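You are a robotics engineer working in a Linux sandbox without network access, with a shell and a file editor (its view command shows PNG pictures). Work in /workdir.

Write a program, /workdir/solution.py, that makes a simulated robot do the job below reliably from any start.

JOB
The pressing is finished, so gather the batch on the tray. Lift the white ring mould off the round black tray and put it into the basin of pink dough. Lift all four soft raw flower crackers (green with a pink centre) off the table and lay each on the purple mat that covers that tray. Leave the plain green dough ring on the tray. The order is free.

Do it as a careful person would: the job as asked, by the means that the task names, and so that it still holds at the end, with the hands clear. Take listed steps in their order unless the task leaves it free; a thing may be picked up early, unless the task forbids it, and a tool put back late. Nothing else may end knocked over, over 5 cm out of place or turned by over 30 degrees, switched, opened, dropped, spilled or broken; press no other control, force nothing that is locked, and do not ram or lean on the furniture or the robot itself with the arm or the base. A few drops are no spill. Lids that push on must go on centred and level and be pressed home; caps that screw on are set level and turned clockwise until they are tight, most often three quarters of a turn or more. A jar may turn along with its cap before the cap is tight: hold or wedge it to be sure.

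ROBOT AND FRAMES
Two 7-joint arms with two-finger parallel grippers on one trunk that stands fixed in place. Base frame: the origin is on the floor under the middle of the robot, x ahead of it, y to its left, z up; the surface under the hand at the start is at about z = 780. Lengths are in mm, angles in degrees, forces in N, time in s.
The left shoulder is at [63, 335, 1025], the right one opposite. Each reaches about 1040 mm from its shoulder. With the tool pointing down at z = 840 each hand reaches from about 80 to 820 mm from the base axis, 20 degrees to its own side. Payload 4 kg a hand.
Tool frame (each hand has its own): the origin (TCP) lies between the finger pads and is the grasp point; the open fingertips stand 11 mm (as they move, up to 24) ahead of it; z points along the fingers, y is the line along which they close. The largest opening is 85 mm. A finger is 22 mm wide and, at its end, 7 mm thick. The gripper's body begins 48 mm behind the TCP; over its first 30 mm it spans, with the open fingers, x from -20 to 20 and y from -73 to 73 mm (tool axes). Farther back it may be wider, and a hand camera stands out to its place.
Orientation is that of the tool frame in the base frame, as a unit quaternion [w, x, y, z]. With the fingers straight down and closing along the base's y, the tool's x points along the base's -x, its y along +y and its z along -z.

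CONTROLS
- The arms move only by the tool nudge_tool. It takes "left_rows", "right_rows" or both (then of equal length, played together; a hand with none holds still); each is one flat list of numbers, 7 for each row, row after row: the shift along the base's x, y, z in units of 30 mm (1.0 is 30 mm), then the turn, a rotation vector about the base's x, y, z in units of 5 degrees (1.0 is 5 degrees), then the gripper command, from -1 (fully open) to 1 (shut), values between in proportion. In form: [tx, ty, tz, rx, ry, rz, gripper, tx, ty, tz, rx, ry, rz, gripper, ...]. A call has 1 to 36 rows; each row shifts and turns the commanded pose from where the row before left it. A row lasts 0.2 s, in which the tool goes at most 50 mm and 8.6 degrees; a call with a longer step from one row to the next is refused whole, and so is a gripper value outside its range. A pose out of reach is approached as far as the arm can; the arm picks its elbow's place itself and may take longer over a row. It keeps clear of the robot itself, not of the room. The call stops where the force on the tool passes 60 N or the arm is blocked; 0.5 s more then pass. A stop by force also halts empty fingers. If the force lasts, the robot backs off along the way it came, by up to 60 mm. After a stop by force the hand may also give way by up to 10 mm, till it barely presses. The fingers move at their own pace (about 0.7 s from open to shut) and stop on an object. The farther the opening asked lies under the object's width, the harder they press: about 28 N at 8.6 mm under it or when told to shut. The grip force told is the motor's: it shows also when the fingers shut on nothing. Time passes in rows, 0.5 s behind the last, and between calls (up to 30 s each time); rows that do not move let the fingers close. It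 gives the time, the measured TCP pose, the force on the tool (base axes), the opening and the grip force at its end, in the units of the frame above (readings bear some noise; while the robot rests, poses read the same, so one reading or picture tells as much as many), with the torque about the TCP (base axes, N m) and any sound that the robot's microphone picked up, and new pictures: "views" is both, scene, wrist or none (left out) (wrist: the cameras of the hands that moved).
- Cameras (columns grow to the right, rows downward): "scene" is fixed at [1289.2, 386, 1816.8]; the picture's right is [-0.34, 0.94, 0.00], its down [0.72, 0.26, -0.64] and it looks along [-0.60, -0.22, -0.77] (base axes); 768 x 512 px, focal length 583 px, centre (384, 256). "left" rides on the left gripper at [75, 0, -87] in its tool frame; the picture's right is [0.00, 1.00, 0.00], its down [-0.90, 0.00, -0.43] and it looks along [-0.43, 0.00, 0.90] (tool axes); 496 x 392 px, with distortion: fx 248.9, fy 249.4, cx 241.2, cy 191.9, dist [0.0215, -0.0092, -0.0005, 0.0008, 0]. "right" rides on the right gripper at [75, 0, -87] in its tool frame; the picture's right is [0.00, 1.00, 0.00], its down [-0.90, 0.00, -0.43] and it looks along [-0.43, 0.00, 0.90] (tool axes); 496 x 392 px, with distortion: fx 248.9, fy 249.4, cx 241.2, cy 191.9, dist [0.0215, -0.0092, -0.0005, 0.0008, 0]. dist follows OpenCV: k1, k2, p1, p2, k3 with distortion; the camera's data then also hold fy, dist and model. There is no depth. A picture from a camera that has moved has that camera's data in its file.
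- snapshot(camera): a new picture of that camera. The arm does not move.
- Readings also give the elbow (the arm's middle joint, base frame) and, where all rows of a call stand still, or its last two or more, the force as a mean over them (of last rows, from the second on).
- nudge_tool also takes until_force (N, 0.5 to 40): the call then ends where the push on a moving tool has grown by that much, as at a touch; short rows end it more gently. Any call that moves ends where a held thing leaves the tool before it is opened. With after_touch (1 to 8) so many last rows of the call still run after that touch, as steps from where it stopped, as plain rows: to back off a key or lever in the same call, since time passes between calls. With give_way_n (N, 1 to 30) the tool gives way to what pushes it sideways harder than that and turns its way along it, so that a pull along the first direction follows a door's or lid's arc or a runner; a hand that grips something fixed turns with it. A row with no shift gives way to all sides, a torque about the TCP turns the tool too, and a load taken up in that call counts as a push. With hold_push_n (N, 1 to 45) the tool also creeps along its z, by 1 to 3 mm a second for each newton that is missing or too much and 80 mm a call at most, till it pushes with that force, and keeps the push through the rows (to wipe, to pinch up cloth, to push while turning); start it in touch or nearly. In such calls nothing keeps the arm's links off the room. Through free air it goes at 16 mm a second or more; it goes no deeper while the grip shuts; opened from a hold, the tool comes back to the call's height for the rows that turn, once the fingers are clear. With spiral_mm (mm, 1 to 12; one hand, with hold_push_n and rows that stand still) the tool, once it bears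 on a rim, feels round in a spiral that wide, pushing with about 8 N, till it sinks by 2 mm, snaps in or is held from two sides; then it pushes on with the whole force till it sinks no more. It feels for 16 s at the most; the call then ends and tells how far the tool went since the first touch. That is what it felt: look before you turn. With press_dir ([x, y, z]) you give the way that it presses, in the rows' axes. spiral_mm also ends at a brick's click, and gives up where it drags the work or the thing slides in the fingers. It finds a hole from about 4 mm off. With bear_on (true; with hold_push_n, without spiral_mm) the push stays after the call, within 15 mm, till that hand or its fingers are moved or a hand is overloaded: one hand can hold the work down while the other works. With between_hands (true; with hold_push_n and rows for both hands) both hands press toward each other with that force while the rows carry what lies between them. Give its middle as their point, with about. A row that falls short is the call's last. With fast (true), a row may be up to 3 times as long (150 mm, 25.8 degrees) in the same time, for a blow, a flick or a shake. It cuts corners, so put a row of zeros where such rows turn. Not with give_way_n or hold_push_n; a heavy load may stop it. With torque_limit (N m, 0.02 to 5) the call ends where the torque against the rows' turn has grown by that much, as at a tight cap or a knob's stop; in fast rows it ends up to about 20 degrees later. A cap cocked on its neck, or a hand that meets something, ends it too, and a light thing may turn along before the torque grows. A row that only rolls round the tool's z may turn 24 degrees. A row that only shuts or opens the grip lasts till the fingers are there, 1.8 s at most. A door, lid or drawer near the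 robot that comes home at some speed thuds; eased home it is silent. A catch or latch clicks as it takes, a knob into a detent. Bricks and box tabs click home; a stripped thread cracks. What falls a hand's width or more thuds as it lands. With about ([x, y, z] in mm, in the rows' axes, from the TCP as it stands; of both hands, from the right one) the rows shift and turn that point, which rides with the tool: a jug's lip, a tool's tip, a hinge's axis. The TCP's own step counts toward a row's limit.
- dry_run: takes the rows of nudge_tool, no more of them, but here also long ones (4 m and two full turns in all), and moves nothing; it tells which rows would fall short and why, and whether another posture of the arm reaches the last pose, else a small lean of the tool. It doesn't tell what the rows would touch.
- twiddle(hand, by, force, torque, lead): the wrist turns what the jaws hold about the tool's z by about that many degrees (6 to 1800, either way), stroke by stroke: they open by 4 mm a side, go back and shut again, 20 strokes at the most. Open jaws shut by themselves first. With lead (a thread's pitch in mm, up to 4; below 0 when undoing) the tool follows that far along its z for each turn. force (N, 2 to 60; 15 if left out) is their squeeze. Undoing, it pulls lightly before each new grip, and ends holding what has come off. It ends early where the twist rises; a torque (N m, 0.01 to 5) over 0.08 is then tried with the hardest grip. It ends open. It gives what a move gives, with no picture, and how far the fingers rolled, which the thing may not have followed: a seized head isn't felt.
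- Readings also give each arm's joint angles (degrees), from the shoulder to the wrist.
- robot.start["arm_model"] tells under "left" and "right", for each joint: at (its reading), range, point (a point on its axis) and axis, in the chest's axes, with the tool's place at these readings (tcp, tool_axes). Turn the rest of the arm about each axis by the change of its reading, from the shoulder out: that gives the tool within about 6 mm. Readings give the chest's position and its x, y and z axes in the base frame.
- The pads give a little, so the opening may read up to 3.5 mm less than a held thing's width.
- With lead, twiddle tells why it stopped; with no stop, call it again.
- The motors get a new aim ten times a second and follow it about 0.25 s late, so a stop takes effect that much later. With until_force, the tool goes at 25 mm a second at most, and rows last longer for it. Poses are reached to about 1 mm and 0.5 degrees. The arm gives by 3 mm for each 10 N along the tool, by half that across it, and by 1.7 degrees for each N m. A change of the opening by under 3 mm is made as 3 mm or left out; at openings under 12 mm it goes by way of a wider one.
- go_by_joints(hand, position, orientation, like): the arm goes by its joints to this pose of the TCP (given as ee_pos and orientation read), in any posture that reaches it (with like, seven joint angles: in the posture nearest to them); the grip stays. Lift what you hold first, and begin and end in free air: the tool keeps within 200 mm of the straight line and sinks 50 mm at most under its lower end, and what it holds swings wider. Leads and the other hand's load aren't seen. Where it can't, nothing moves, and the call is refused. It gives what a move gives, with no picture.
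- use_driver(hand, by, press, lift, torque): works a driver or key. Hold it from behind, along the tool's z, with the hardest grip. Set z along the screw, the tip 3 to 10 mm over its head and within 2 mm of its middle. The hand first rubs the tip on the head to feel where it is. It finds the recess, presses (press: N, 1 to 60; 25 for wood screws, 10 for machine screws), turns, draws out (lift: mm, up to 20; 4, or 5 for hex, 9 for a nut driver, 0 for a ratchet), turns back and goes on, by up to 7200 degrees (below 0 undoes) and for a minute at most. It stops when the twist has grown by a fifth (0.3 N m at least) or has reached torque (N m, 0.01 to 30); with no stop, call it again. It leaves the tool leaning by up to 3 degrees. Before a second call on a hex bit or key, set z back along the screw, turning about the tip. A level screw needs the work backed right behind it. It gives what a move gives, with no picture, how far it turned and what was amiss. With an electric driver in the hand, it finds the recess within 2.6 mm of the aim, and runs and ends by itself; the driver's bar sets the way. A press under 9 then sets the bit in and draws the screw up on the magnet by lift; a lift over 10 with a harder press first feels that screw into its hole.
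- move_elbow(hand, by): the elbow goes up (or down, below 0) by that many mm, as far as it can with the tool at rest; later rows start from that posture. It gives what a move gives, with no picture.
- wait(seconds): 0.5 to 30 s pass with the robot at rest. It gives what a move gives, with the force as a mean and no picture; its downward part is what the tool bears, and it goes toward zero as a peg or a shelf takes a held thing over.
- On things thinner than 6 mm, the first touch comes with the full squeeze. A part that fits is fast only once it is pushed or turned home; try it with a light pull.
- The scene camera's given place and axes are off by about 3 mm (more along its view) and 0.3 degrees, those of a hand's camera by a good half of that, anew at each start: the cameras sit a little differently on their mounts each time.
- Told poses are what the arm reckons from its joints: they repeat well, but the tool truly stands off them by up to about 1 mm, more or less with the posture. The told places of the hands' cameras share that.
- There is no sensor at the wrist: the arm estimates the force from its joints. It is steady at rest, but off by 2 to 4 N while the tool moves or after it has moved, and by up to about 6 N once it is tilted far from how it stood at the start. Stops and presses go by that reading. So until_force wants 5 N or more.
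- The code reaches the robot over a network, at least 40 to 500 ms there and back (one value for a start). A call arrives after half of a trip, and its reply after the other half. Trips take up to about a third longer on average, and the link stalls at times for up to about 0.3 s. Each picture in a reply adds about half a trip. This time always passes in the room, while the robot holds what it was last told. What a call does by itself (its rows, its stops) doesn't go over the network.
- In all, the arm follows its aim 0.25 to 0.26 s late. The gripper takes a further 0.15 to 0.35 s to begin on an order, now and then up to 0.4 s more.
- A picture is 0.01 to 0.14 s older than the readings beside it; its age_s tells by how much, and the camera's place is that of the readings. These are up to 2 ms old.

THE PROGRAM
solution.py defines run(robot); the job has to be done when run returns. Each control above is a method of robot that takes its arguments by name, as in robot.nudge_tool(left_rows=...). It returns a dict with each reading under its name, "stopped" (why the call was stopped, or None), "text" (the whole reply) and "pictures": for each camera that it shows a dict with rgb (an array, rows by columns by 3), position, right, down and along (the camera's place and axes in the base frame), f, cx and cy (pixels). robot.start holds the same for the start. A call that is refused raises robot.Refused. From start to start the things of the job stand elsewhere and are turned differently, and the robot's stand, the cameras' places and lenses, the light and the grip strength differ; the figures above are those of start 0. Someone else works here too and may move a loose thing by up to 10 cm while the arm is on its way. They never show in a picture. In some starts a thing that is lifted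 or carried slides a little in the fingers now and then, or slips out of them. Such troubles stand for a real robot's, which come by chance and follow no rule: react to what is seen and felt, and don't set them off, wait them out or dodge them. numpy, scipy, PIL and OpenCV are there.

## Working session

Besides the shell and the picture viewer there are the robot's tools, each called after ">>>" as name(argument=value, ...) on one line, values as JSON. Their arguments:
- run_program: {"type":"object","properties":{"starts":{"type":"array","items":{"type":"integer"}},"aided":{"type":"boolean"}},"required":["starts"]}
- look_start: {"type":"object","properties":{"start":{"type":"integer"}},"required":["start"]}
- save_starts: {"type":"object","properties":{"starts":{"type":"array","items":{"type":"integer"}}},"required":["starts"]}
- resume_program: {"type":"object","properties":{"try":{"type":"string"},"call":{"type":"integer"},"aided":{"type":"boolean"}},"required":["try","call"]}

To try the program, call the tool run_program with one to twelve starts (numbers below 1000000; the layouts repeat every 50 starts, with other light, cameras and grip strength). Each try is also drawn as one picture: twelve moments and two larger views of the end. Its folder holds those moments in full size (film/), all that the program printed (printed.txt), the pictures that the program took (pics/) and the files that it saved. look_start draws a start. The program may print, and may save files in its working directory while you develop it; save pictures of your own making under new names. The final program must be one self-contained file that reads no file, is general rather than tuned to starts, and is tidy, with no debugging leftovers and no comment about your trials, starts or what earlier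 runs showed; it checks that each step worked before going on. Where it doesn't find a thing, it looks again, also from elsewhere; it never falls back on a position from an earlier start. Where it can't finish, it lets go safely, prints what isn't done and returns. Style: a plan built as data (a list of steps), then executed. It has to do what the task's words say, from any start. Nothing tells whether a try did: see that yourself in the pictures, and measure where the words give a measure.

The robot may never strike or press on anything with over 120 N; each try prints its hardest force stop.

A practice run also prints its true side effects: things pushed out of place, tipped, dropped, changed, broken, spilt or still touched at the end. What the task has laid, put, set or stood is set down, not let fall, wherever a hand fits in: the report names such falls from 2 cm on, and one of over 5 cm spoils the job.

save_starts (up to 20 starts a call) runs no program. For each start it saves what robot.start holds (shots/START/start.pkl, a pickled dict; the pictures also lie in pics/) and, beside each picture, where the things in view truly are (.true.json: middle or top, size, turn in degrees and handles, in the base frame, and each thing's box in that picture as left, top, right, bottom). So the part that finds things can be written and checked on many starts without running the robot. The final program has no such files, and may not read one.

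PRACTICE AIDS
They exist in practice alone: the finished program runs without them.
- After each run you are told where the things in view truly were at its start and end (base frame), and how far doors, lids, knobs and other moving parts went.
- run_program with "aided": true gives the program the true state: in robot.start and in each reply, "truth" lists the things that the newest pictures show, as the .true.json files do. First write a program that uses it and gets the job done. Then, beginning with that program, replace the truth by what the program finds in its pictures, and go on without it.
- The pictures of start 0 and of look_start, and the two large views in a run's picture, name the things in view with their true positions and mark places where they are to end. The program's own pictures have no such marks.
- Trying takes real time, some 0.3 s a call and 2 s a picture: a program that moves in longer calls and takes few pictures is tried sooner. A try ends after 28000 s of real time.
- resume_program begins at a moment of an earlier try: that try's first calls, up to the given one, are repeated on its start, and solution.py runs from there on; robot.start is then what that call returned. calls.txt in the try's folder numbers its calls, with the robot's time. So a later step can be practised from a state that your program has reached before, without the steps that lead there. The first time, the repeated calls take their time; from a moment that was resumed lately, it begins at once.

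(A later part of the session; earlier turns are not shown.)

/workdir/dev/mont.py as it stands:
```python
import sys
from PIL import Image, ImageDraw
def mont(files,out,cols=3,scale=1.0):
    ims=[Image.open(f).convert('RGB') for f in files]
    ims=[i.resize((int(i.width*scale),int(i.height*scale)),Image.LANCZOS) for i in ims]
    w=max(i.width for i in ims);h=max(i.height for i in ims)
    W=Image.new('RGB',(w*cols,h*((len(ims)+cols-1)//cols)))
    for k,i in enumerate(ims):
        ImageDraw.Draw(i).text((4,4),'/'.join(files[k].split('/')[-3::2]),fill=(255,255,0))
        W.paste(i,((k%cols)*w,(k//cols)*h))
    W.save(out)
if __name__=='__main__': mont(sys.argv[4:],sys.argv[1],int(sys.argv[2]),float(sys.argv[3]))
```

>>> run_program(starts=[3,4], aided=true)

```text
start 3: the program crashed; ended at 122 s after 63 calls; force stops 0; side effects: none; picture: runs/016_start3/film.png
truly, at the start (base frame, mm): ring mould middle [394.0, -36.0, 842.0], turned -111.0 degrees; pink dough basin middle [784.0, 500.0, 863.0], turned -90.0 degrees; raw flower cracker middle [352.0, -285.0, 784.0]; round tray top top [449.0, 58.0, 832.0], turned -90.0 degrees; raw flower cracker middle [361.0, -399.0, 784.0]; raw flower cracker middle [485.0, -256.0, 785.0]; raw flower cracker middle [500.0, -399.0, 784.0]; net mat middle [440.0, 53.0, 835.0], its own corners [[300.0, 193.0, 835.0], [302.0, -85.0, 835.0], [560.0, -101.0, 835.0], [579.0, 191.0, 835.0]], 100% lying open; net mat middle [448.0, 58.0, 834.0], its own corners [[318.0, 207.0, 834.0], [296.0, -74.0, 834.0], [578.0, -92.0, 834.0], [583.0, 204.0, 834.0]], 100% lying open; net mat middle [453.0, 62.0, 833.0], its own corners [[311.0, 208.0, 833.0], [320.0, -94.0, 833.0], [595.0, -84.0, 833.0], [585.0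, 216.0, 833.0]], 100% lying open; round footed tray middle [449.0, 58.0, 806.0], turned -90.0 degrees; green dough ring middle [436.0, 192.0, 839.0]
truly, at the end (base frame, mm): ring mould middle [846.0, 543.0, 793.0], turned -109.0 degrees; pink dough basin middle [784.0, 500.0, 863.0], turned -90.0 degrees; raw flower cracker middle [407.0, -169.0, 801.0]; round tray top top [449.0, 58.0, 832.0], turned -90.0 degrees; raw flower cracker middle [361.0, -399.0, 784.0]; raw flower cracker middle [373.0, 105.0, 841.0]; raw flower cracker middle [500.0, -399.0, 784.0]; pink dough plunger middle [392.0, 459.0, 815.0], turned 16.0 degrees; pink dough press middle [388.0, 472.0, 813.0], turned 16.0 degrees; green dough paddle middle [366.0, 676.0, 932.0], turned 121.0 degrees; net mat middle [440.0, 51.0, 835.0], its own corners [[300.0, 191.0, 835.0], [303.0, -87.0, 835.0], [563.0, -102.0, 835.0], [579.0, 191.0, 835.0]], 100% lying open; net mat middle [448.0, 56.0, 834.0], its own corners [[318.0, 205.0, 834.0], [297.0, -77.0, 834.0], [579.0, -93.0, 834.0], [582.0, 203.0, 834.0]], 100% lying open; round footed tray middle [449.0, 58.0, 806.0], turned -90.0 degrees; pink dough paddle middle [653.0, 487.0, 893.0], turned 30.0 degrees; net mat middle [453.0, 60.0, 833.0], its own corners [[310.0, 206.0, 833.0], [321.0, -96.0, 833.0], [596.0, -85.0, 833.0], [585.0, 215.0, 833.0]], 100% lying open; net mat middle [755.0, -290.0, 781.0], its own corners [[631.0, -125.0, 781.0], [619.0, -442.0, 781.0], [908.0, -426.0, 781.0], [891.0, -138.0, 784.0]], 100% lying open
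Traceback (most recent call last):
  File "solution.py", line 827, in run
    step.action()
    ~~~~~~~~~~~^^
  File "solution.py", line 779, in move_cracker
    self.carry_cracker(max(spots, key=lambda spot: norm(spot - xy)))
    ~~~~~~~~~~~~~~~~~~^^^^^^^^^^^^^^^^^^^^^^^^^^^^^^^^^^^^^^^^^^^^^^
  File "solution.py", line 702, in carry_cracker
    arm.go(*path, step=35, look=True)
    ~~~~~~^^^^^^^^^^^^^^^^^^^^^^^^^^^
  File "solution.py", line 341, in go
    raise Trouble(self.reply["stopped"] or f"the {self.side} hand fell short of its goal")
<run_path>.Trouble: stopped in row 4 (right hand): the held thing left the tool; the commanded pose is now the measured one

During handling of the above exception, another exception occurred:

Traceback (most recent call last):
  File "solution.py", line 830, in run
    job.let_go()
    ~~~~~~~~~~^^
  File "solution.py", line 799, in let_go
    self.give_up_cracker()
    ~~~~~~~~~~~~~~~~~~~~^^
  File "solution.py", line 765, in give_up_cracker
    self.set_down_cracker(surface)
    ~~~~~~~~~~~~~~~~~~~~~^^^^^^^^^
  File "solution.py", line 713, in set_down_cracker
    outline = self.outline_near(arm.pose.xy, surface)
  File "solution.py", line 610, in outline_near
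    raise Trouble("the cracker is no longer where it was")
<run_path>.Trouble: the cracker is no longer where it was

start 4: the program crashed; ended at 123 s after 63 calls; force stops 0; side effects: raw is still touched; picture: runs/016_start4/film.png
truly, at the start (base frame, mm): ring mould middle [244.0, 35.0, 842.0], turned 169.0 degrees; pink dough basin middle [684.0, 500.0, 863.0], turned -90.0 degrees; raw flower cracker middle [252.0, -285.0, 784.0]; round tray top top [349.0, 58.0, 832.0], turned -90.0 degrees; raw flower cracker middle [261.0, -399.0, 784.0]; raw flower cracker middle [385.0, -256.0, 785.0]; raw flower cracker middle [400.0, -399.0, 784.0]; net mat middle [348.0, 58.0, 834.0], its own corners [[218.0, 207.0, 834.0], [196.0, -74.0, 834.0], [478.0, -92.0, 834.0], [483.0, 204.0, 834.0]], 100% lying open; net mat middle [353.0, 62.0, 833.0], its own corners [[211.0, 208.0, 833.0], [220.0, -94.0, 833.0], [495.0, -84.0, 833.0], [485.0, 216.0, 833.0]], 100% lying open; net mat middle [340.0, 53.0, 835.0], its own corners [[200.0, 193.0, 835.0], [202.0, -85.0, 835.0], [462.0, -101.0, 835.0], [479.0, 192.0, 835.0]], 100% lying open; round footed tray middle [349.0, 58.0, 806.0], turned -90.0 degrees; green dough ring middle [336.0, 192.0, 839.0]
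truly, at the end (base frame, mm): ring mould middle [742.0, 544.0, 793.0], turned 165.0 degrees; pink dough basin middle [684.0, 500.0, 863.0], turned -90.0 degrees; raw flower cracker middle [252.0, -285.0, 784.0]; round tray top top [349.0, 58.0, 832.0], turned -90.0 degrees; raw flower cracker middle [261.0, -399.0, 784.0]; raw flower cracker middle [280.0, 97.0, 841.0]; raw flower cracker middle [363.0, -393.0, 789.0]; pink dough paddle middle [553.0, 487.0, 893.0], turned 30.0 degrees; net mat middle [655.0, -290.0, 781.0], its own corners [[531.0, -125.0, 781.0], [519.0, -442.0, 781.0], [808.0, -426.0, 781.0], [791.0, -138.0, 784.0]], 100% lying open; pink dough plunger middle [292.0, 459.0, 815.0], turned 16.0 degrees; pink dough press middle [288.0, 472.0, 813.0], turned 16.0 degrees; green dough paddle middle [266.0, 676.0, 932.0], turned 121.0 degrees; bamboo stick middle [399.0, 451.0, 782.0], turned -86.0 degrees; packing strap offcut middle [462.0, 386.0, 780.0], its own corners [[365.0, 369.0, 780.0], [359.0, 352.0, 780.0], [564.0, 405.0, 780.0], [560.0, 419.0, 780.0]], 100% lying open; pink dough middle [624.0, 484.0, 806.0]; green dough ring middle [330.0, 189.0, 839.0]
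Traceback (most recent call last):
  File "solution.py", line 827, in run
    step.action()
    ~~~~~~~~~~~^^
  File "solution.py", line 779, in move_cracker
    self.carry_cracker(max(spots, key=lambda spot: norm(spot - xy)))
    ~~~~~~~~~~~~~~~~~~^^^^^^^^^^^^^^^^^^^^^^^^^^^^^^^^^^^^^^^^^^^^^^
  File "solution.py", line 704, in carry_cracker
    raise Trouble("the cracker slipped")
<run_path>.Trouble: the cracker slipped

During handling of the above exception, another exception occurred:

Traceback (most recent call last):
  File "solution.py", line 830, in run
    job.let_go()
    ~~~~~~~~~~^^
  File "solution.py", line 799, in let_go
    self.give_up_cracker()
    ~~~~~~~~~~~~~~~~~~~~^^
  File "solution.py", line 765, in give_up_cracker
    self.set_down_cracker(surface)
    ~~~~~~~~~~~~~~~~~~~~~^^^^^^^^^
  File "solution.py", line 715, in set_down_cracker
    self.strip(outline.middle, surface)
    ~~~~~~~~~~^^^^^^^^^^^^^^^^^^^^^^^^^
  File "solution.py", line 734, in strip
    arm.go(*swing, *swing[-1].blend(pressed, 6), step=12, look=True)
    ~~~~~~^^^^^^^^^^^^^^^^^^^^^^^^^^^^^^^^^^^^^^^^^^^^^^^^^^^^^^^^^^
  File "solution.py", line 341, in go
    raise Trouble(self.reply["stopped"] or f"the {self.side} hand fell short of its goal")
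<run_path>.Trouble: the right hand fell short of its goal
```

```bash
cd /workdir; cat runs/016*/log.txt | cut -c1-130
```

```text
  basin    t 17 50.48 [0.2 0.2 0.2 0.2] [782. 500.] spot [64. 44.] in False | mould [394.0, -36.0, 842.0]
  tray     t 21  [450.  60.] laid 0 on [[-4.0, 126.0]] | err [1. 2.]
  mould?   t 21 [397.5 -33. ] 0.99 | mould [394.0, -36.0, 842.0]
  mould    t 23 [397.5 -35. ] 0.93 | mould [394.0, -36.0, 842.0]
  mould    t 25 [396.5 -37. ] 0.60 | mould [394.0, -36.0, 842.0]
  width    t 31 4.40 | mould [395.0, -38.0, 843.0]
  width    t 32 4.40 | mould [395.0, -39.0, 875.0]
  width    t 36 4.40 | mould [782.0, 498.0, 996.0]
  over     t 36 20.00 [782. 500.] [782. 500.] | mould [782.0, 498.0, 996.0]
  width    t 39 4.40 | mould [845.0, 543.0, 854.0]
  touch    t 44 797.87 [0.4, -0.6, 1.5] 4.80 | mould [845.0, 542.0, 799.0]
  basin    t 52 50.91 [1.  0.5 0.4 0.4] [782. 504.] spot [64. 42.] in True | mould [846.0, 543.0, 793.0]
  felt     t 66 1 779.78 89.30 260.00 [-6.6, 41.1, -22.6, 103.8, 20.0, 42.5, 53.6]
  shut     t 70  ; w 60.0 gf 2.7 Fz 3.2 tipz 780.8 | z 785 top 794 rel 4.2 d -5 1
  fingers  t 72 0.79 0.99 ; w 59.7 gf 0.8 Fz -2.6 tipz 860.7 | z 860 top 868 rel -0.7 d -5 2
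  fingers  t 75 1.00 1.00 ; w 59.7 gf 0.1 Fz -1.2 tipz 859.9 | z 855 top 866 rel -4.9 d -5 3
  down     t 77  ; w 59.7 gf 1.2 Fz -0.9 tipz 837.6 | z 841 top 848 rel 3.4 d -5 3
  open     t 79  ; w 85.2 gf 0.1 Fz 0.3 tipz 837.5 | z 841 top 848 rel 3.5 d -5 3
  strip    t 79 -1.28 40.00 ; w 85.2 gf 0.1 Fz 0.3 tipz 837.5 | z 841 top 848 rel 3.5 d -5 3
  pressed  t 84  ; w 40.0 gf 0.5 Fz 4.0 tipz 846.1 | z 840 top 846 rel -6.1 d -5 25
  drawn    t 88  ; w 86.0 gf 1.3 Fz 1.6 tipz 853.7 | z 840 top 846 rel -13.7 d -5 46
  raised   t 91 None ; w 85.2 gf 0.1 Fz -0.9 tipz 882.7 | z 841 top 847 rel -41.7 d -6 47
  tray     t 94  [450.  60.] laid 1 on [[-84.0, 40.0], [-4.0, 122.0]] | err [1. 2.]
  felt     t 106 1 779.78 88.46 270.00 [-4.2, 30.0, -17.5, 128.9, 17.9, 26.7, 62.3]
  shut     t 109  ; w 56.8 gf 3.4 Fz 3.6 tipz 781.1 | z 814 top 839 rel 32.9 d 8 -5
  fingers  t 112 0.64 0.95 ; w 55.9 gf 0.2 Fz -1.9 tipz 860.5 | z 893 top 919 rel 32.5 d 8 -5
cracker 2 lies on the mat: stopped in row 4 (right hand): the held thing left the tool; the commanded pose is now the measured one
  fingers  t 114 0.32 0.49 ; w 59.7 gf 0.1 Fz -3.0 tipz 860.6 | z 899 top 927 rel 38.4 d -3 -10
  fingers  t 116 0.00 0.31 ; w 59.7 gf 0.0 Fz -1.4 tipz 861.2 | z 801 top 830 rel -60.2 d -122 15
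  down     t 120  ; w 59.7 gf 0.1 Fz -1.6 tipz 782.7 | z 784 top 793 rel 1.3 d 108 18
  open     t 122  ; w 85.2 gf 0.0 Fz -0.6 tipz 782.8 | z 784 top 793 rel 1.2 d 108 18
  basin    t 16 51.22 [0.2 0.2 0.2 0.2] [682. 496.] spot [60. 48.] in False | mould [244.0, 35.0, 842.0]
  tray     t 21  [350.  56.] laid 0 on [[-6.0, 128.0]] | err [ 1. -2.]
  mould?   t 21 [242.   33.5] 1.00 | mould [244.0, 35.0, 842.0]
  mould    t 23 [245.   33.5] 0.97 | mould [244.0, 35.0, 842.0]
  mould    t 25 [245.   33.5] 0.77 | mould [244.0, 35.0, 842.0]
  width    t 31 4.80 | mould [245.0, 32.0, 843.0]
  width    t 32 4.80 | mould [244.0, 32.0, 875.0]
  width    t 36 4.80 | mould [681.0, 496.0, 997.0]
  over     t 36 12.00 [690. 504.] [690. 504.] | mould [681.0, 496.0, 997.0]
  width    t 39 4.80 | mould [742.0, 544.0, 855.0]
  touch    t 44 794.94 [0.2, -0.1, 0.5] 4.80 | mould [742.0, 544.0, 794.0]
  basin    t 51 52.15 [1.  0.6 0.4 0.4] [682. 496.] spot [62. 44.] in True | mould [742.0, 544.0, 793.0]
  felt     t 64 1 779.19 84.50 260.00 [-6.6, 33.4, -23.8, 123.4, 22.2, 31.2, 46.5]
  shut     t 69  ; w 55.7 gf 1.8 Fz 2.8 tipz 779.1 | z 786 top 795 rel 6.9 d -3 3
  fingers  t 71 0.52 0.99 ; w 55.3 gf 0.7 Fz -2.3 tipz 861.0 | z 866 top 875 rel 5.0 d -3 4
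  fingers  t 74 0.54 1.00 ; w 55.3 gf 1.1 Fz -0.1 tipz 860.3 | z 865 top 873 rel 4.7 d -3 3
  down     t 77  ; w 55.3 gf 0.7 Fz 0.8 tipz 838.0 | z 843 top 851 rel 5.0 d -4 4
  open     t 79  ; w 84.7 gf 0.0 Fz 0.6 tipz 838.0 | z 841 top 848 rel 3.0 d -3 13
  strip    t 79 7.70 34.80 ; w 84.7 gf 0.0 Fz 0.6 tipz 838.0 | z 841 top 848 rel 3.0 d -3 13
  pressed  t 84  ; w 34.8 gf 0.2 Fz 3.6 tipz 845.2 | z 842 top 849 rel -3.2 d -3 -12
  drawn    t 88  ; w 85.1 gf 0.0 Fz 3.4 tipz 854.0 | z 840 top 847 rel -14.0 d -3 -37
  raised   t 90 None ; w 85.1 gf 0.2 Fz -0.9 tipz 884.1 | z 841 top 847 rel -43.1 d -3 -39
  tray     t 94  [350.  56.] laid 1 on [[-78.0, 36.0], [-12.0, 122.0]] | err [ 1. -2.]
  felt     t 106 1 779.09 83.56 260.00 [-17.5, 32.8, -8.5, 119.7, 8.3, 32.0, 83.3]
  shut     t 110  ; w 54.7 gf 2.8 Fz 6.3 tipz 779.4 | z 787 top 800 rel 7.6 d 3 3
  fingers  t 112 0.70 0.21 ; w 54.0 gf 0.8 Fz -1.3 tipz 860.2 | z 868 top 881 rel 7.8 d 3 3
cracker 2 lies on the mat: the cracker slipped
  fingers  t 113 0.67 0.28 ; w 54.0 gf 1.0 Fz -1.2 tipz 859.8 | z 868 top 881 rel 8.2 d 3 3
  fingers  t 114 0.65 0.28 ; w 54.0 gf 1.1 Fz -1.2 tipz 859.9 | z 868 top 881 rel 8.1 d 3 3
  down     t 119  ; w 54.0 gf 0.5 Fz 1.2 tipz 781.1 | z 789 top 802 rel 7.9 d 3 2
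  open     t 121  ; w 84.7 gf 0.0 Fz 0.9 tipz 781.2 | z 785 top 795 rel 3.8 d 3 -5
  strip    t 121 -7.16 35.34 ; w 84.7 gf 0.0 Fz 0.9 tipz 781.2 | z 785 top 795 rel 3.8 d 3 -5
```

```bash
cd /workdir && ls runs/016_start3/pics/*.png | xargs -n1 basename | tail -22 | tr '\n' ' '; echo; ls runs/016_start4/pics/*.png | xargs -n1 basename | tail -20 | tr '\n' ' '; cat > dev/last.sh <<'EOF'
# usage: last.sh run n_from n_to out cols scale : montage of right pictures by index from the list
python3 dev/mont.py $4 $5 $6 $(ls runs/$1/pics/*_right.png | sed -n "$2,$3p")
EOF
sh dev/last.sh 016_start3 4 21 v/a.png 6 0.55;  sh dev/last.sh 016_start4 14 20 v/b.png 4 0.7
```

```text
022_scene.png 030_left.png 033_scene.png 035_right.png 037_right.png 040_right.png 046_right.png 048_right.png 051_right.png 052_right.png 054_right.png 055_right.png 056_right.png 059_right.png 061_right.png 064_right.png 066_right.png 073_right.png 074_right.png 075_right.png 076_right.png 080_right.png 
032_scene.png 034_right.png 036_right.png 039_right.png 045_right.png 047_right.png 050_right.png 051_right.png 053_right.png 054_right.png 055_right.png 058_right.png 060_right.png 063_right.png 065_right.png 072_right.png 073_right.png 074_right.png 078_right.png 079_right.png 
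```

View /workdir/v/a.png

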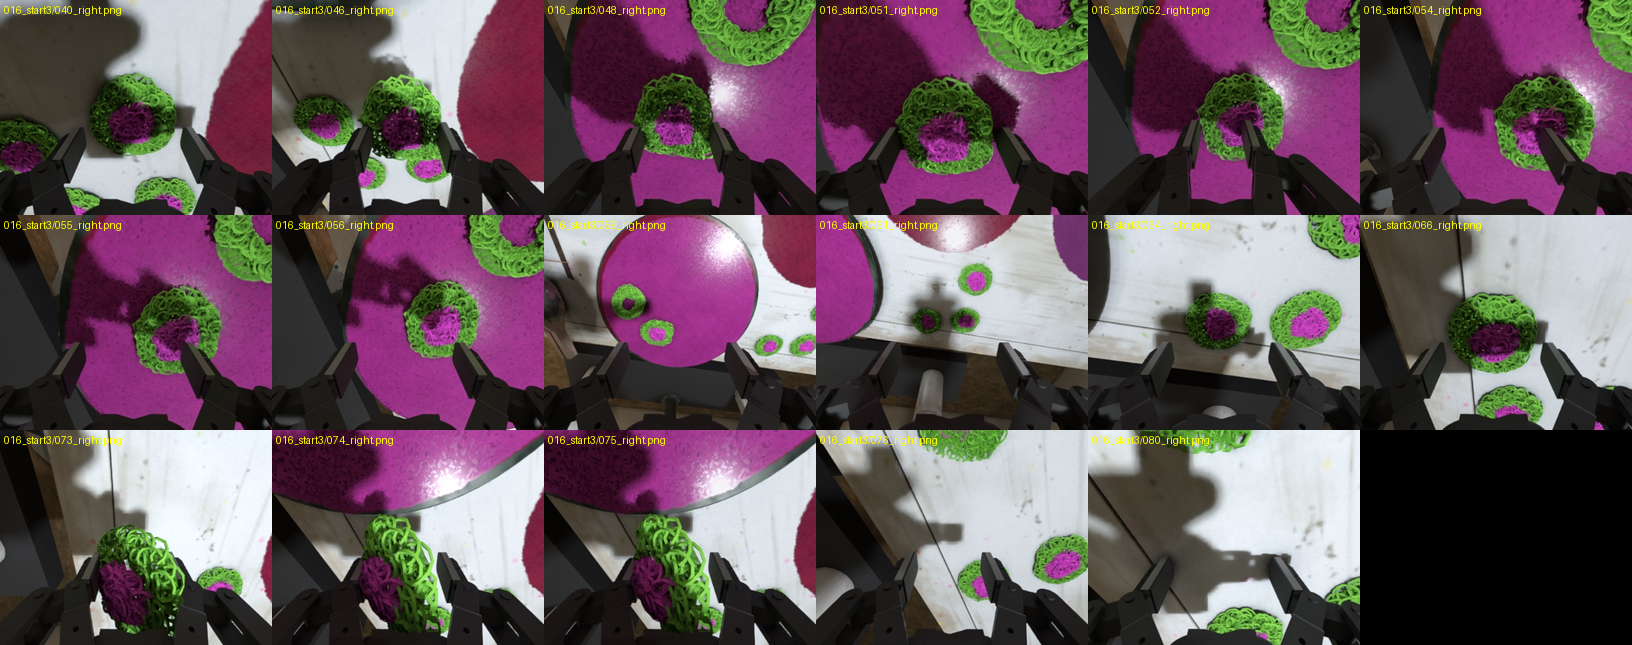

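View /workdir/v/b.png

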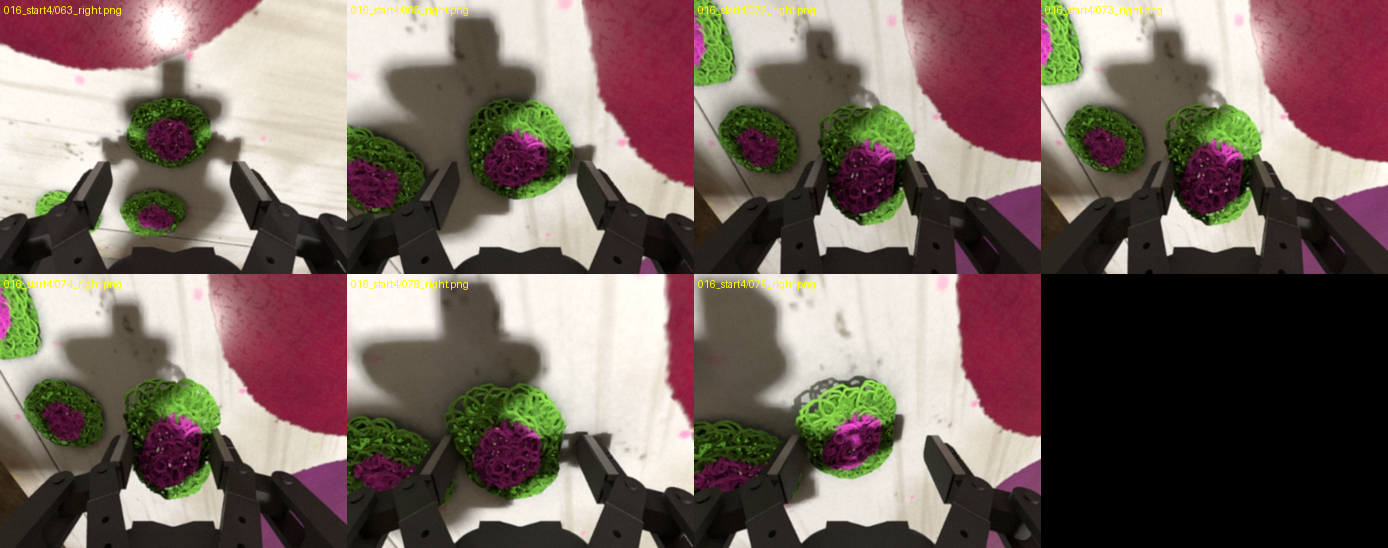

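```bash
cd /workdir && cat mk.sh && cat dev/p1_head.py dev/p2_vision.py
```

```text
cd /workdir; cat dev/p1_head.py dev/p2_vision.py dev/p3_arm.py dev/p4_job.py $@ > solution.py; python3 -c "import ast;ast.parse(open('solution.py').read())"
"""Put the ring mould into the basin of pink dough and lay the four crackers on the tray.

Lengths are in mm and angles in degrees, in the robot's base frame.
"""
from collections import namedtuple

import cv2
import numpy as np
from scipy import ndimage
from scipy.spatial.transform import Rotation

# Sizes of the things; heights are above what they stand on.
TABLE_Z = 780.0
MAT_HEIGHT, MAT_RADIUS, TRAY_RADIUS = 56.0, 198.0, 212.0
MOULD_HEIGHT, MOULD_RADIUS = 16.0, 47.3
BASIN_HEIGHT, BASIN_RADIUS, FLOOR_HEIGHT, FLOOR_RADIUS = 163.0, 213.0, 7.0, 128.0
CRACKER_HEIGHT, CRACKER_RADIUS, CRACKERS = 6.0, 46.0, 4
MAT_Z = TABLE_Z + MAT_HEIGHT

# The robot and the part of the table in front of it.
OPEN, FINGER_WIDTH, REACH = 85.0, 22.0, 720.0
SHOULDER = {"left": np.array([60.0, 330.0]), "right": np.array([60.0, -330.0])}
SHOULDER_Z, HAND_LENGTH, WRIST_RANGE = 1025.0, 310.0, (250.0, 722.0)
REST = {"left": np.array([400.0, 450.0]), "right": np.array([400.0, -450.0])}
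REST_JOINTS = [-19.0, 10.0, 0.0, 90.0, 0.0, 80.0, 19.0]
YAWS = np.arange(100.0, 281.0, 10.0)
HIGH_Z, REST_Z = TABLE_Z + 300, TABLE_Z + 340
WORK_CENTRE, WORK_HALF = np.array([550.0, 0.0]), 800.0

# How the things are handled.
SQUEEZE, STRIP_ROLL = 29.0, 20.0
SPOT_RADIUS, LAID_RADIUS = 90.0, 120.0
OVER_RIM_Z = TABLE_Z + BASIN_HEIGHT + 55
TRIES = 4
CARRY_Z = MAT_Z + 25


class Trouble(Exception):
    """A part of a step did not work out."""


# ---------------------------------------------------------------- pictures

def norm(v):
    return float(np.linalg.norm(v))


def heading(angle):
    """Unit vectors in the table's plane at these angles from the base's x."""
    return np.stack([np.cos(np.radians(angle)), np.sin(np.radians(angle))], -1)


def bearing(v):
    return float(np.degrees(np.arctan2(v[1], v[0])))


def project(picture, points):
    """Column and row of base-frame points in a picture (NaN where they are far out of view)."""
    d = np.asarray(points, float) - picture["position"]
    depth = d @ picture["along"]
    depth = np.where(depth < 1, np.nan, depth)
    x, y = d @ picture["right"] / depth, d @ picture["down"] / depth
    if picture.get("dist") is not None:
        k1, k2, p1, p2, k3 = picture["dist"]
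        r2 = x * x + y * y
        r2 = np.where(r2 > 3, np.nan, r2)
        gain = 1 + k1 * r2 + k2 * r2 ** 2 + k3 * r2 ** 3
        x, y = (x * gain + 2 * p1 * x * y + p2 * (r2 + 2 * x * x),
                y * gain + p1 * (r2 + 2 * y * y) + 2 * p2 * x * y)
    return np.stack([picture["cx"] + picture["f"] * x,
                     picture["cy"] + picture.get("fy", picture["f"]) * y], -1)


class TopView:
    """A picture redrawn as a square map of the level plane at height z, `cell` mm to a pixel."""

    def __init__(self, picture, centre, half, z, cell, blur=0.0):
        count = int(2 * half / cell) | 1
        axis = (np.arange(count) - count // 2) * cell
        self.cell = cell
        self.xy = np.stack(np.meshgrid(centre[0] + axis, centre[1] + axis, indexing="ij"), -1)
        pixels = project(picture, np.dstack([self.xy, np.full((count, count), z)]))
        u, v = np.nan_to_num(pixels, nan=-9.0).astype(np.float32).transpose(2, 0, 1)
        rows, columns = picture["rgb"].shape[:2]
        self.seen = (u >= 0) & (u <= columns - 1) & (v >= 0) & (v <= rows - 1)
        rgb = cv2.remap(np.asarray(picture["rgb"], np.float32), u, v, cv2.INTER_LINEAR)
        if blur:
            rgb = cv2.GaussianBlur(rgb, (0, 0), blur / cell)
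        self.r, self.g, self.b = rgb.transpose(2, 0, 1)

    @property
    def green(self):
        return (self.g - self.r > 0.15 * (self.g + 10)) & (self.g - self.b > 0.3 * (self.g + 10))

    @property
    def pink(self):
        return np.minimum(self.r, self.b) - self.g > 0.2 * (np.maximum(self.r, self.b) + 10)

    @property
    def teal(self):
        return (self.g - self.r > 0.2 * (self.g + 10)) & (self.b > self.r) & (self.b < 1.1 * self.g)

    @property
    def wood(self):
        return (self.r - self.b > 0.2 * (self.r + 10)) & (self.g > self.b)

    @property
    def dark(self):
        return np.maximum(np.maximum(self.r, self.g), self.b) < 75

    def share(self, mask, inner, outer):
        """For a ring around each pixel, the part of it that is seen to lie in the mask."""
        reach = int(outer / self.cell) + 1
        radius = np.hypot(*np.mgrid[-reach:reach + 1, -reach:reach + 1]) * self.cell
        kernel = ((radius >= inner) & (radius <= outer)).astype(np.float32)
        return cv2.filter2D((mask * self.seen).astype(np.float32), -1, kernel / kernel.sum(),
                            borderType=cv2.BORDER_CONSTANT)

    def sample(self, values, points):
        index = (np.asarray(points) - self.xy[0, 0]) / self.cell
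        return ndimage.map_coordinates(np.asarray(values, np.float32),
                                       [index[..., 0], index[..., 1]], order=1)

    def within(self, centre, radius):
        return np.linalg.norm(self.xy - centre, axis=-1) < radius

    def best(self, score):
        index = np.unravel_index(np.argmax(score), score.shape)
        return self.xy[index].copy(), float(score[index])


def find_tray(pictures):
    """Middle of the raised purple mat with a black rim; mats on the table do not line up there."""
    total = seen = dough = 0
    for picture in pictures:
        view = TopView(picture, WORK_CENTRE, WORK_HALF, MAT_Z, 4)
        mat = view.r - view.g > 0.15 * (view.r + 10)
        rim = MAT_RADIUS + 4, TRAY_RADIUS
        total += (view.share(view.pink | view.green, 0, MAT_RADIUS - 20) * 0.5
                  + view.share(mat, MAT_RADIUS - 14, MAT_RADIUS - 2) - view.share(mat, *rim)
                  + view.share(view.dark, *rim) * 0.5)
        seen += view.share(view.seen, *rim)
        dough += view.share(view.green, 0, MAT_RADIUS - 10)
    centre, score = view.best(total / np.maximum(seen, 0.8) * (dough > 0.02))
    return centre if score > 0.85 else None


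def find_basin(picture):
    """Middle of the green basin that holds pink dough."""
    view = TopView(picture, WORK_CENTRE, WORK_HALF, TABLE_Z + BASIN_HEIGHT, 4)
    rim = (view.share(view.teal, BASIN_RADIUS - 16, BASIN_RADIUS - 2)
           - view.share(view.teal, BASIN_RADIUS + 2, BASIN_RADIUS + 16))
    seen = view.share(view.seen, BASIN_RADIUS - 16, BASIN_RADIUS + 16)
    dough = view.share(view.pink * 1.0 - view.green, 0, BASIN_RADIUS - 10)
    centre, score = view.best(rim / np.maximum(seen, 0.6) * (dough > 0.03))
    return centre if score > 0.5 else None


def find_bare_floor(picture, basin):
    """The place on the basin's floor that is farthest from the dough, the paddle and the wall."""
    view = TopView(picture, basin, FLOOR_RADIUS + 10, TABLE_Z + FLOOR_HEIGHT + 10, 2, blur=2)
    taken = ndimage.binary_opening(view.pink | view.wood, iterations=6) | ~view.seen
    return view.best(ndimage.distance_transform_edt(~taken & view.within(basin, FLOOR_RADIUS)) * view.cell)


def mould_score(picture, centre, half, z, cell):
    """How well a thin white circle of the mould's size fits around each point of a top view."""
    view = TopView(picture, centre, half + MOULD_RADIUS + 10, z, cell, blur=0.7)
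    light = np.log(view.g + 25)
    size = light.shape[::-1]

    def shifted(image, by):
        matrix = np.array([[1, 0, -by[1] / cell], [0, 1, -by[0] / cell]], np.float32)
        return cv2.warpAffine(image, matrix, size)

    seen = ndimage.binary_erosion(view.seen, iterations=int(8 / cell))
    total, spokes = 0, heading(np.arange(0, 180, 7.5))
    for spoke in spokes:
        ridge = light - np.maximum(shifted(light, 6 * spoke), shifted(light, -6 * spoke))
        ridge = (np.clip(ridge / 0.3, 0, 1) * seen).astype(np.float32)
        total += shifted(ridge, MOULD_RADIUS * spoke) + shifted(ridge, -MOULD_RADIUS * spoke)
    return view, total / (2 * len(spokes)) * view.within(centre, half)


def find_mould(pictures, centre, half, z, cell=1.5):
    """Middle of the mould's upper rim, looked for at height z within `half` of the centre."""
    scores = [mould_score(picture, centre, half, z, cell) for picture in pictures]
    view = scores[0][0]
    slack = 1 if len(pictures) == 1 else int(6 / cell) | 1
    total = sum(ndimage.maximum_filter(score, slack) + 0.2 * score for _, score in scores)
    return view.best(total / (1.2 * len(pictures)))


def find_rounds(picture, centre, half, z):
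    """Middles of the cracker-sized green rounds in a picture, taken to lie at height z."""
    view = TopView(picture, centre, half, z, 2, blur=2)
    green = view.green
    score = (view.share(green, 28, 41) + 0.2 * view.share(view.pink | green, 0, 22)
             - 0.7 * view.share(green, 51, 58))
    found = []
    while True:
        middle, best = view.best(score)
        if best < 0.65:
            return found
        found.append(middle)
        score[view.within(middle, 60)] = 0


class Outline(namedtuple("Outline", "middle edge")):
    """A cracker's middle and points round its edge."""

    def span(self, yaw):
        """The width that jaws at this yaw meet, and the point midway between those two edges."""
        reach = self.edge - self.middle
        across = reach[np.abs(reach @ heading(yaw)) <= FINGER_WIDTH / 2 + 1] @ heading(yaw + 90)
        low, high = across.min(initial=0.0), across.max(initial=0.0)
        low, high = (low if low < -20 else -high), (high if high > 20 else -low)
        return high - low, self.middle + heading(yaw + 90) * (high + low) / 2


def find_outline(picture, near, z):
    """The outline, at height z, of the green round that lies within 35 mm of `near`."""
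    view = TopView(picture, near, 105, z, 0.75, blur=0.75)
    green = ndimage.binary_closing(view.green, iterations=2)
    body = green | ndimage.binary_fill_holes(green) & (view.pink | view.dark)
    body = ndimage.binary_closing(body, iterations=3)
    middle, depth = view.best(ndimage.distance_transform_edt(body) * view.cell * view.within(near, 35))
    if depth < 20:
        return None
    spokes, radii = heading(np.arange(0, 360, 5.0)), np.arange(15, 62, 0.5)
    for _ in range(3):
        outside = view.sample(body, middle + spokes[:, None] * radii[:, None]) < 0.5
        radius = radii[np.argmax(outside, 1)] - 0.25
        free = outside.any(1)
        free &= free.any() and radius < np.median(radius[free]) + 10
        if free.mean() < 0.4:
            return None
        edge = (middle + spokes * radius[:, None])[free]
        radius = np.where(free, radius, np.median(radius[free]))
        middle = middle + 2 * np.mean(spokes * radius[:, None], 0)
    return Outline(middle, edge)
```

```bash
cd /workdir && cat dev/p3_arm.py
```

```text
# ---------------------------------------------------------------- arms

class Pose(namedtuple("Pose", "x y z yaw roll lean opening", defaults=(0.0, 0.0, OPEN))):
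    """A hand, placed by the point midway between its fingertips.

    At yaw 0 the jaws close along the base's y and the camera looks along x. Roll raises the finger
    on the +y side; lean points the fingers the way that the camera looks.
    """

    @property
    def xy(self):
        return np.array(self[:2])

    @property
    def rotation(self):
        return Rotation.from_euler("ZXY", [self.yaw, self.roll, 180 - self.lean], degrees=True)

    @property
    def tcp(self):
        """The fingers swing on links, so their tips stand farther ahead as they close."""
        ahead = np.sqrt(57.15 ** 2 - (self.opening / 2 - 5.4) ** 2) - 32.5
        return np.array(self[:3]) - self.rotation.apply([0, 0, ahead])

    def but(self, xy=None, **changes):
        if xy is not None:
            changes.update(x=xy[0], y=xy[1])
        return self._replace(**changes)

    def fingertip(self, side):
        """Inner edge of the fingertip on the tool's +y (side 1) or -y (side -1)."""
        return np.array(self[:3]) + self.rotation.apply([0, side * self.opening / 2, 0])

    def with_fingertip(self, side, point):
        x, y, z = np.array(self[:3]) + point - self.fingertip(side)
        return self.but(x=x, y=y, z=z)

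    def blend(self, other, count):
        return [Pose(*values) for values in np.linspace(self, other, count + 1)[1:]]


def turn_between(a, b):
    return np.degrees((b.rotation * a.rotation.inv()).as_rotvec())


def path_through(start, waypoints, step, turn=8.0):
    """Poses from the start through the waypoints, at most `step` and `turn` apart."""
    path = [start]
    for goal in waypoints:
        last = path[-1]
        count = max(norm(goal.tcp - last.tcp) / step, np.abs(np.subtract(goal, last)[3:6]).sum() / turn)
        path += last.blend(goal, max(1, int(np.ceil(count - 1e-6))))
    return path[1:]


class Arm:
    def __init__(self, robot, side):
        self.robot, self.side, self.reply = robot, side, robot.start
        self.pose = Pose(0.0, 0.0, 0.0, 0.0)
        self.pose = self.measured()
        self.picture = self.load = None

    def read(self, name):
        return self.reply[f"{self.side}_{name}"]

    def measured(self):
        w, x, y, z = self.read("orientation")
        level = Rotation.from_quat([x, y, z, w]) * Rotation.from_euler("y", -180, degrees=True)
        yaw, roll, pitch = level.as_euler("ZXY", degrees=True)
        yaw += 360 * round((self.pose.yaw - yaw) / 360)
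        pose = Pose(0.0, 0.0, 0.0, yaw, roll, -pitch, self.pose.opening)
        x, y, z = np.array(self.read("ee_pos")) - pose.tcp
        return pose.but(x=x, y=y, z=z)

    def rows(self, path):
        values = []
        for a, b in zip([self.pose] + path, path):
            values += [*(b.tcp - a.tcp) / 30, *turn_between(a, b) / 5, np.clip(1 - 2 * b.opening / OPEN, -1, 1)]
        return {f"{self.side}_rows": [float(v) for v in values]}

    def in_range(self, *poses):
        """Whether these poses leave the elbow neither stretched nor folded to its end."""
        wrists = [pose.tcp - pose.rotation.apply([0, 0, HAND_LENGTH]) for pose in poses]
        return all(WRIST_RANGE[0] < norm(wrist - [*SHOULDER[self.side], SHOULDER_Z]) < WRIST_RANGE[1] for wrist in wrists)

    def reaches(self, *waypoints):
        path = path_through(self.pose, waypoints, 250, 45)
        return self.in_range(*waypoints[1:]) and "fall short" not in self.robot.dry_run(**self.rows(path))["text"]

    def go(self, *waypoints, step=45.0, look=False):
        """Move through the waypoints; with `look`, the hand's camera takes a picture at the end."""
        path = path_through(self.pose, waypoints, step)
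        while path:
            part, path = path[:36], path[36:]
            self.reply = self.robot.nudge_tool(**self.rows(part), views="wrist" if look and not path else "none")
            self.pose, now = part[-1], self.measured()
            if self.reply["stopped"] or "out of reach" in self.reply["text"]:
                self.pose = now
                raise Trouble(self.reply["stopped"] or f"the {self.side} hand fell short of its goal")
        if look:
            pictures = self.reply["pictures"]
            if self.side not in pictures:
                pictures = self.robot.snapshot(camera=self.side)["pictures"]
            self.picture = pictures[self.side]

    def feel_down(self, depth, force=5.0):
        """Sink by `depth` at most and stop at a touch; tells whether there was one."""
        path = path_through(self.pose, [self.pose.but(z=self.pose.z - depth)], 3.0)
        for first in range(0, len(path), 36):
            part = path[first:first + 36]
            self.reply = self.robot.nudge_tool(**self.rows(part), until_force=force)
            self.pose = part[-1]
            if self.reply["stopped"]:
                self.pose = self.pose.but(z=self.measured().z)
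                return True
        return False

    def jaw_path(self, opening, start=None):
        """Poses that work the jaws slowly while the fingertips keep their height."""
        start = start or self.pose
        count = max(1, int(abs(opening - start.opening) / 3.8))
        return start.blend(start.but(opening=opening), count)

    def rest(self):
        """Rise, and go aside into a posture that leaves every joint room to turn."""
        rest = Pose(*REST[self.side], REST_Z, 180.0, opening=self.pose.opening)
        if self.pose.z < HIGH_Z:
            inward = (SHOULDER[self.side] - self.pose.xy) * 0.1
            self.go(self.pose.but(z=max(self.pose.z, MAT_Z + 90)), self.pose.but(self.pose.xy + inward, z=HIGH_Z))
        x, y, z, w = rest.rotation.as_quat()
        self.reply = self.robot.go_by_joints(hand=self.side, position=rest.tcp.tolist(),
                                             orientation=[w, x, y, z], like=REST_JOINTS)
        self.pose = rest
        if self.reply["stopped"] or norm(self.measured().tcp - rest.tcp) > 10:
            self.pose = self.measured()
            raise Trouble(f"the {self.side} arm did not reach its resting place")

    def look_over(self, xy, z=HIGH_Z, yaw=None):
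        """Look down on a place with open jaws from this height; gives the picture."""
        yaw = self.pose.yaw if yaw is None else yaw
        clear = MAT_Z + 60
        start = self.pose.but(z=max(self.pose.z, clear))
        for yaw in sorted(YAWS[::3], key=lambda other: abs(other - yaw)):
            view = Pose(*(xy - heading(yaw) * 0.17 * (z - TABLE_Z)), z, yaw)
            route = [start, view.but(z=max(z, clear)), view]
            if self.reaches(*route):
                self.go(*route, look=True)
                return self.picture
        raise Trouble(f"the {self.side} hand cannot look at {np.round(xy)}")
```

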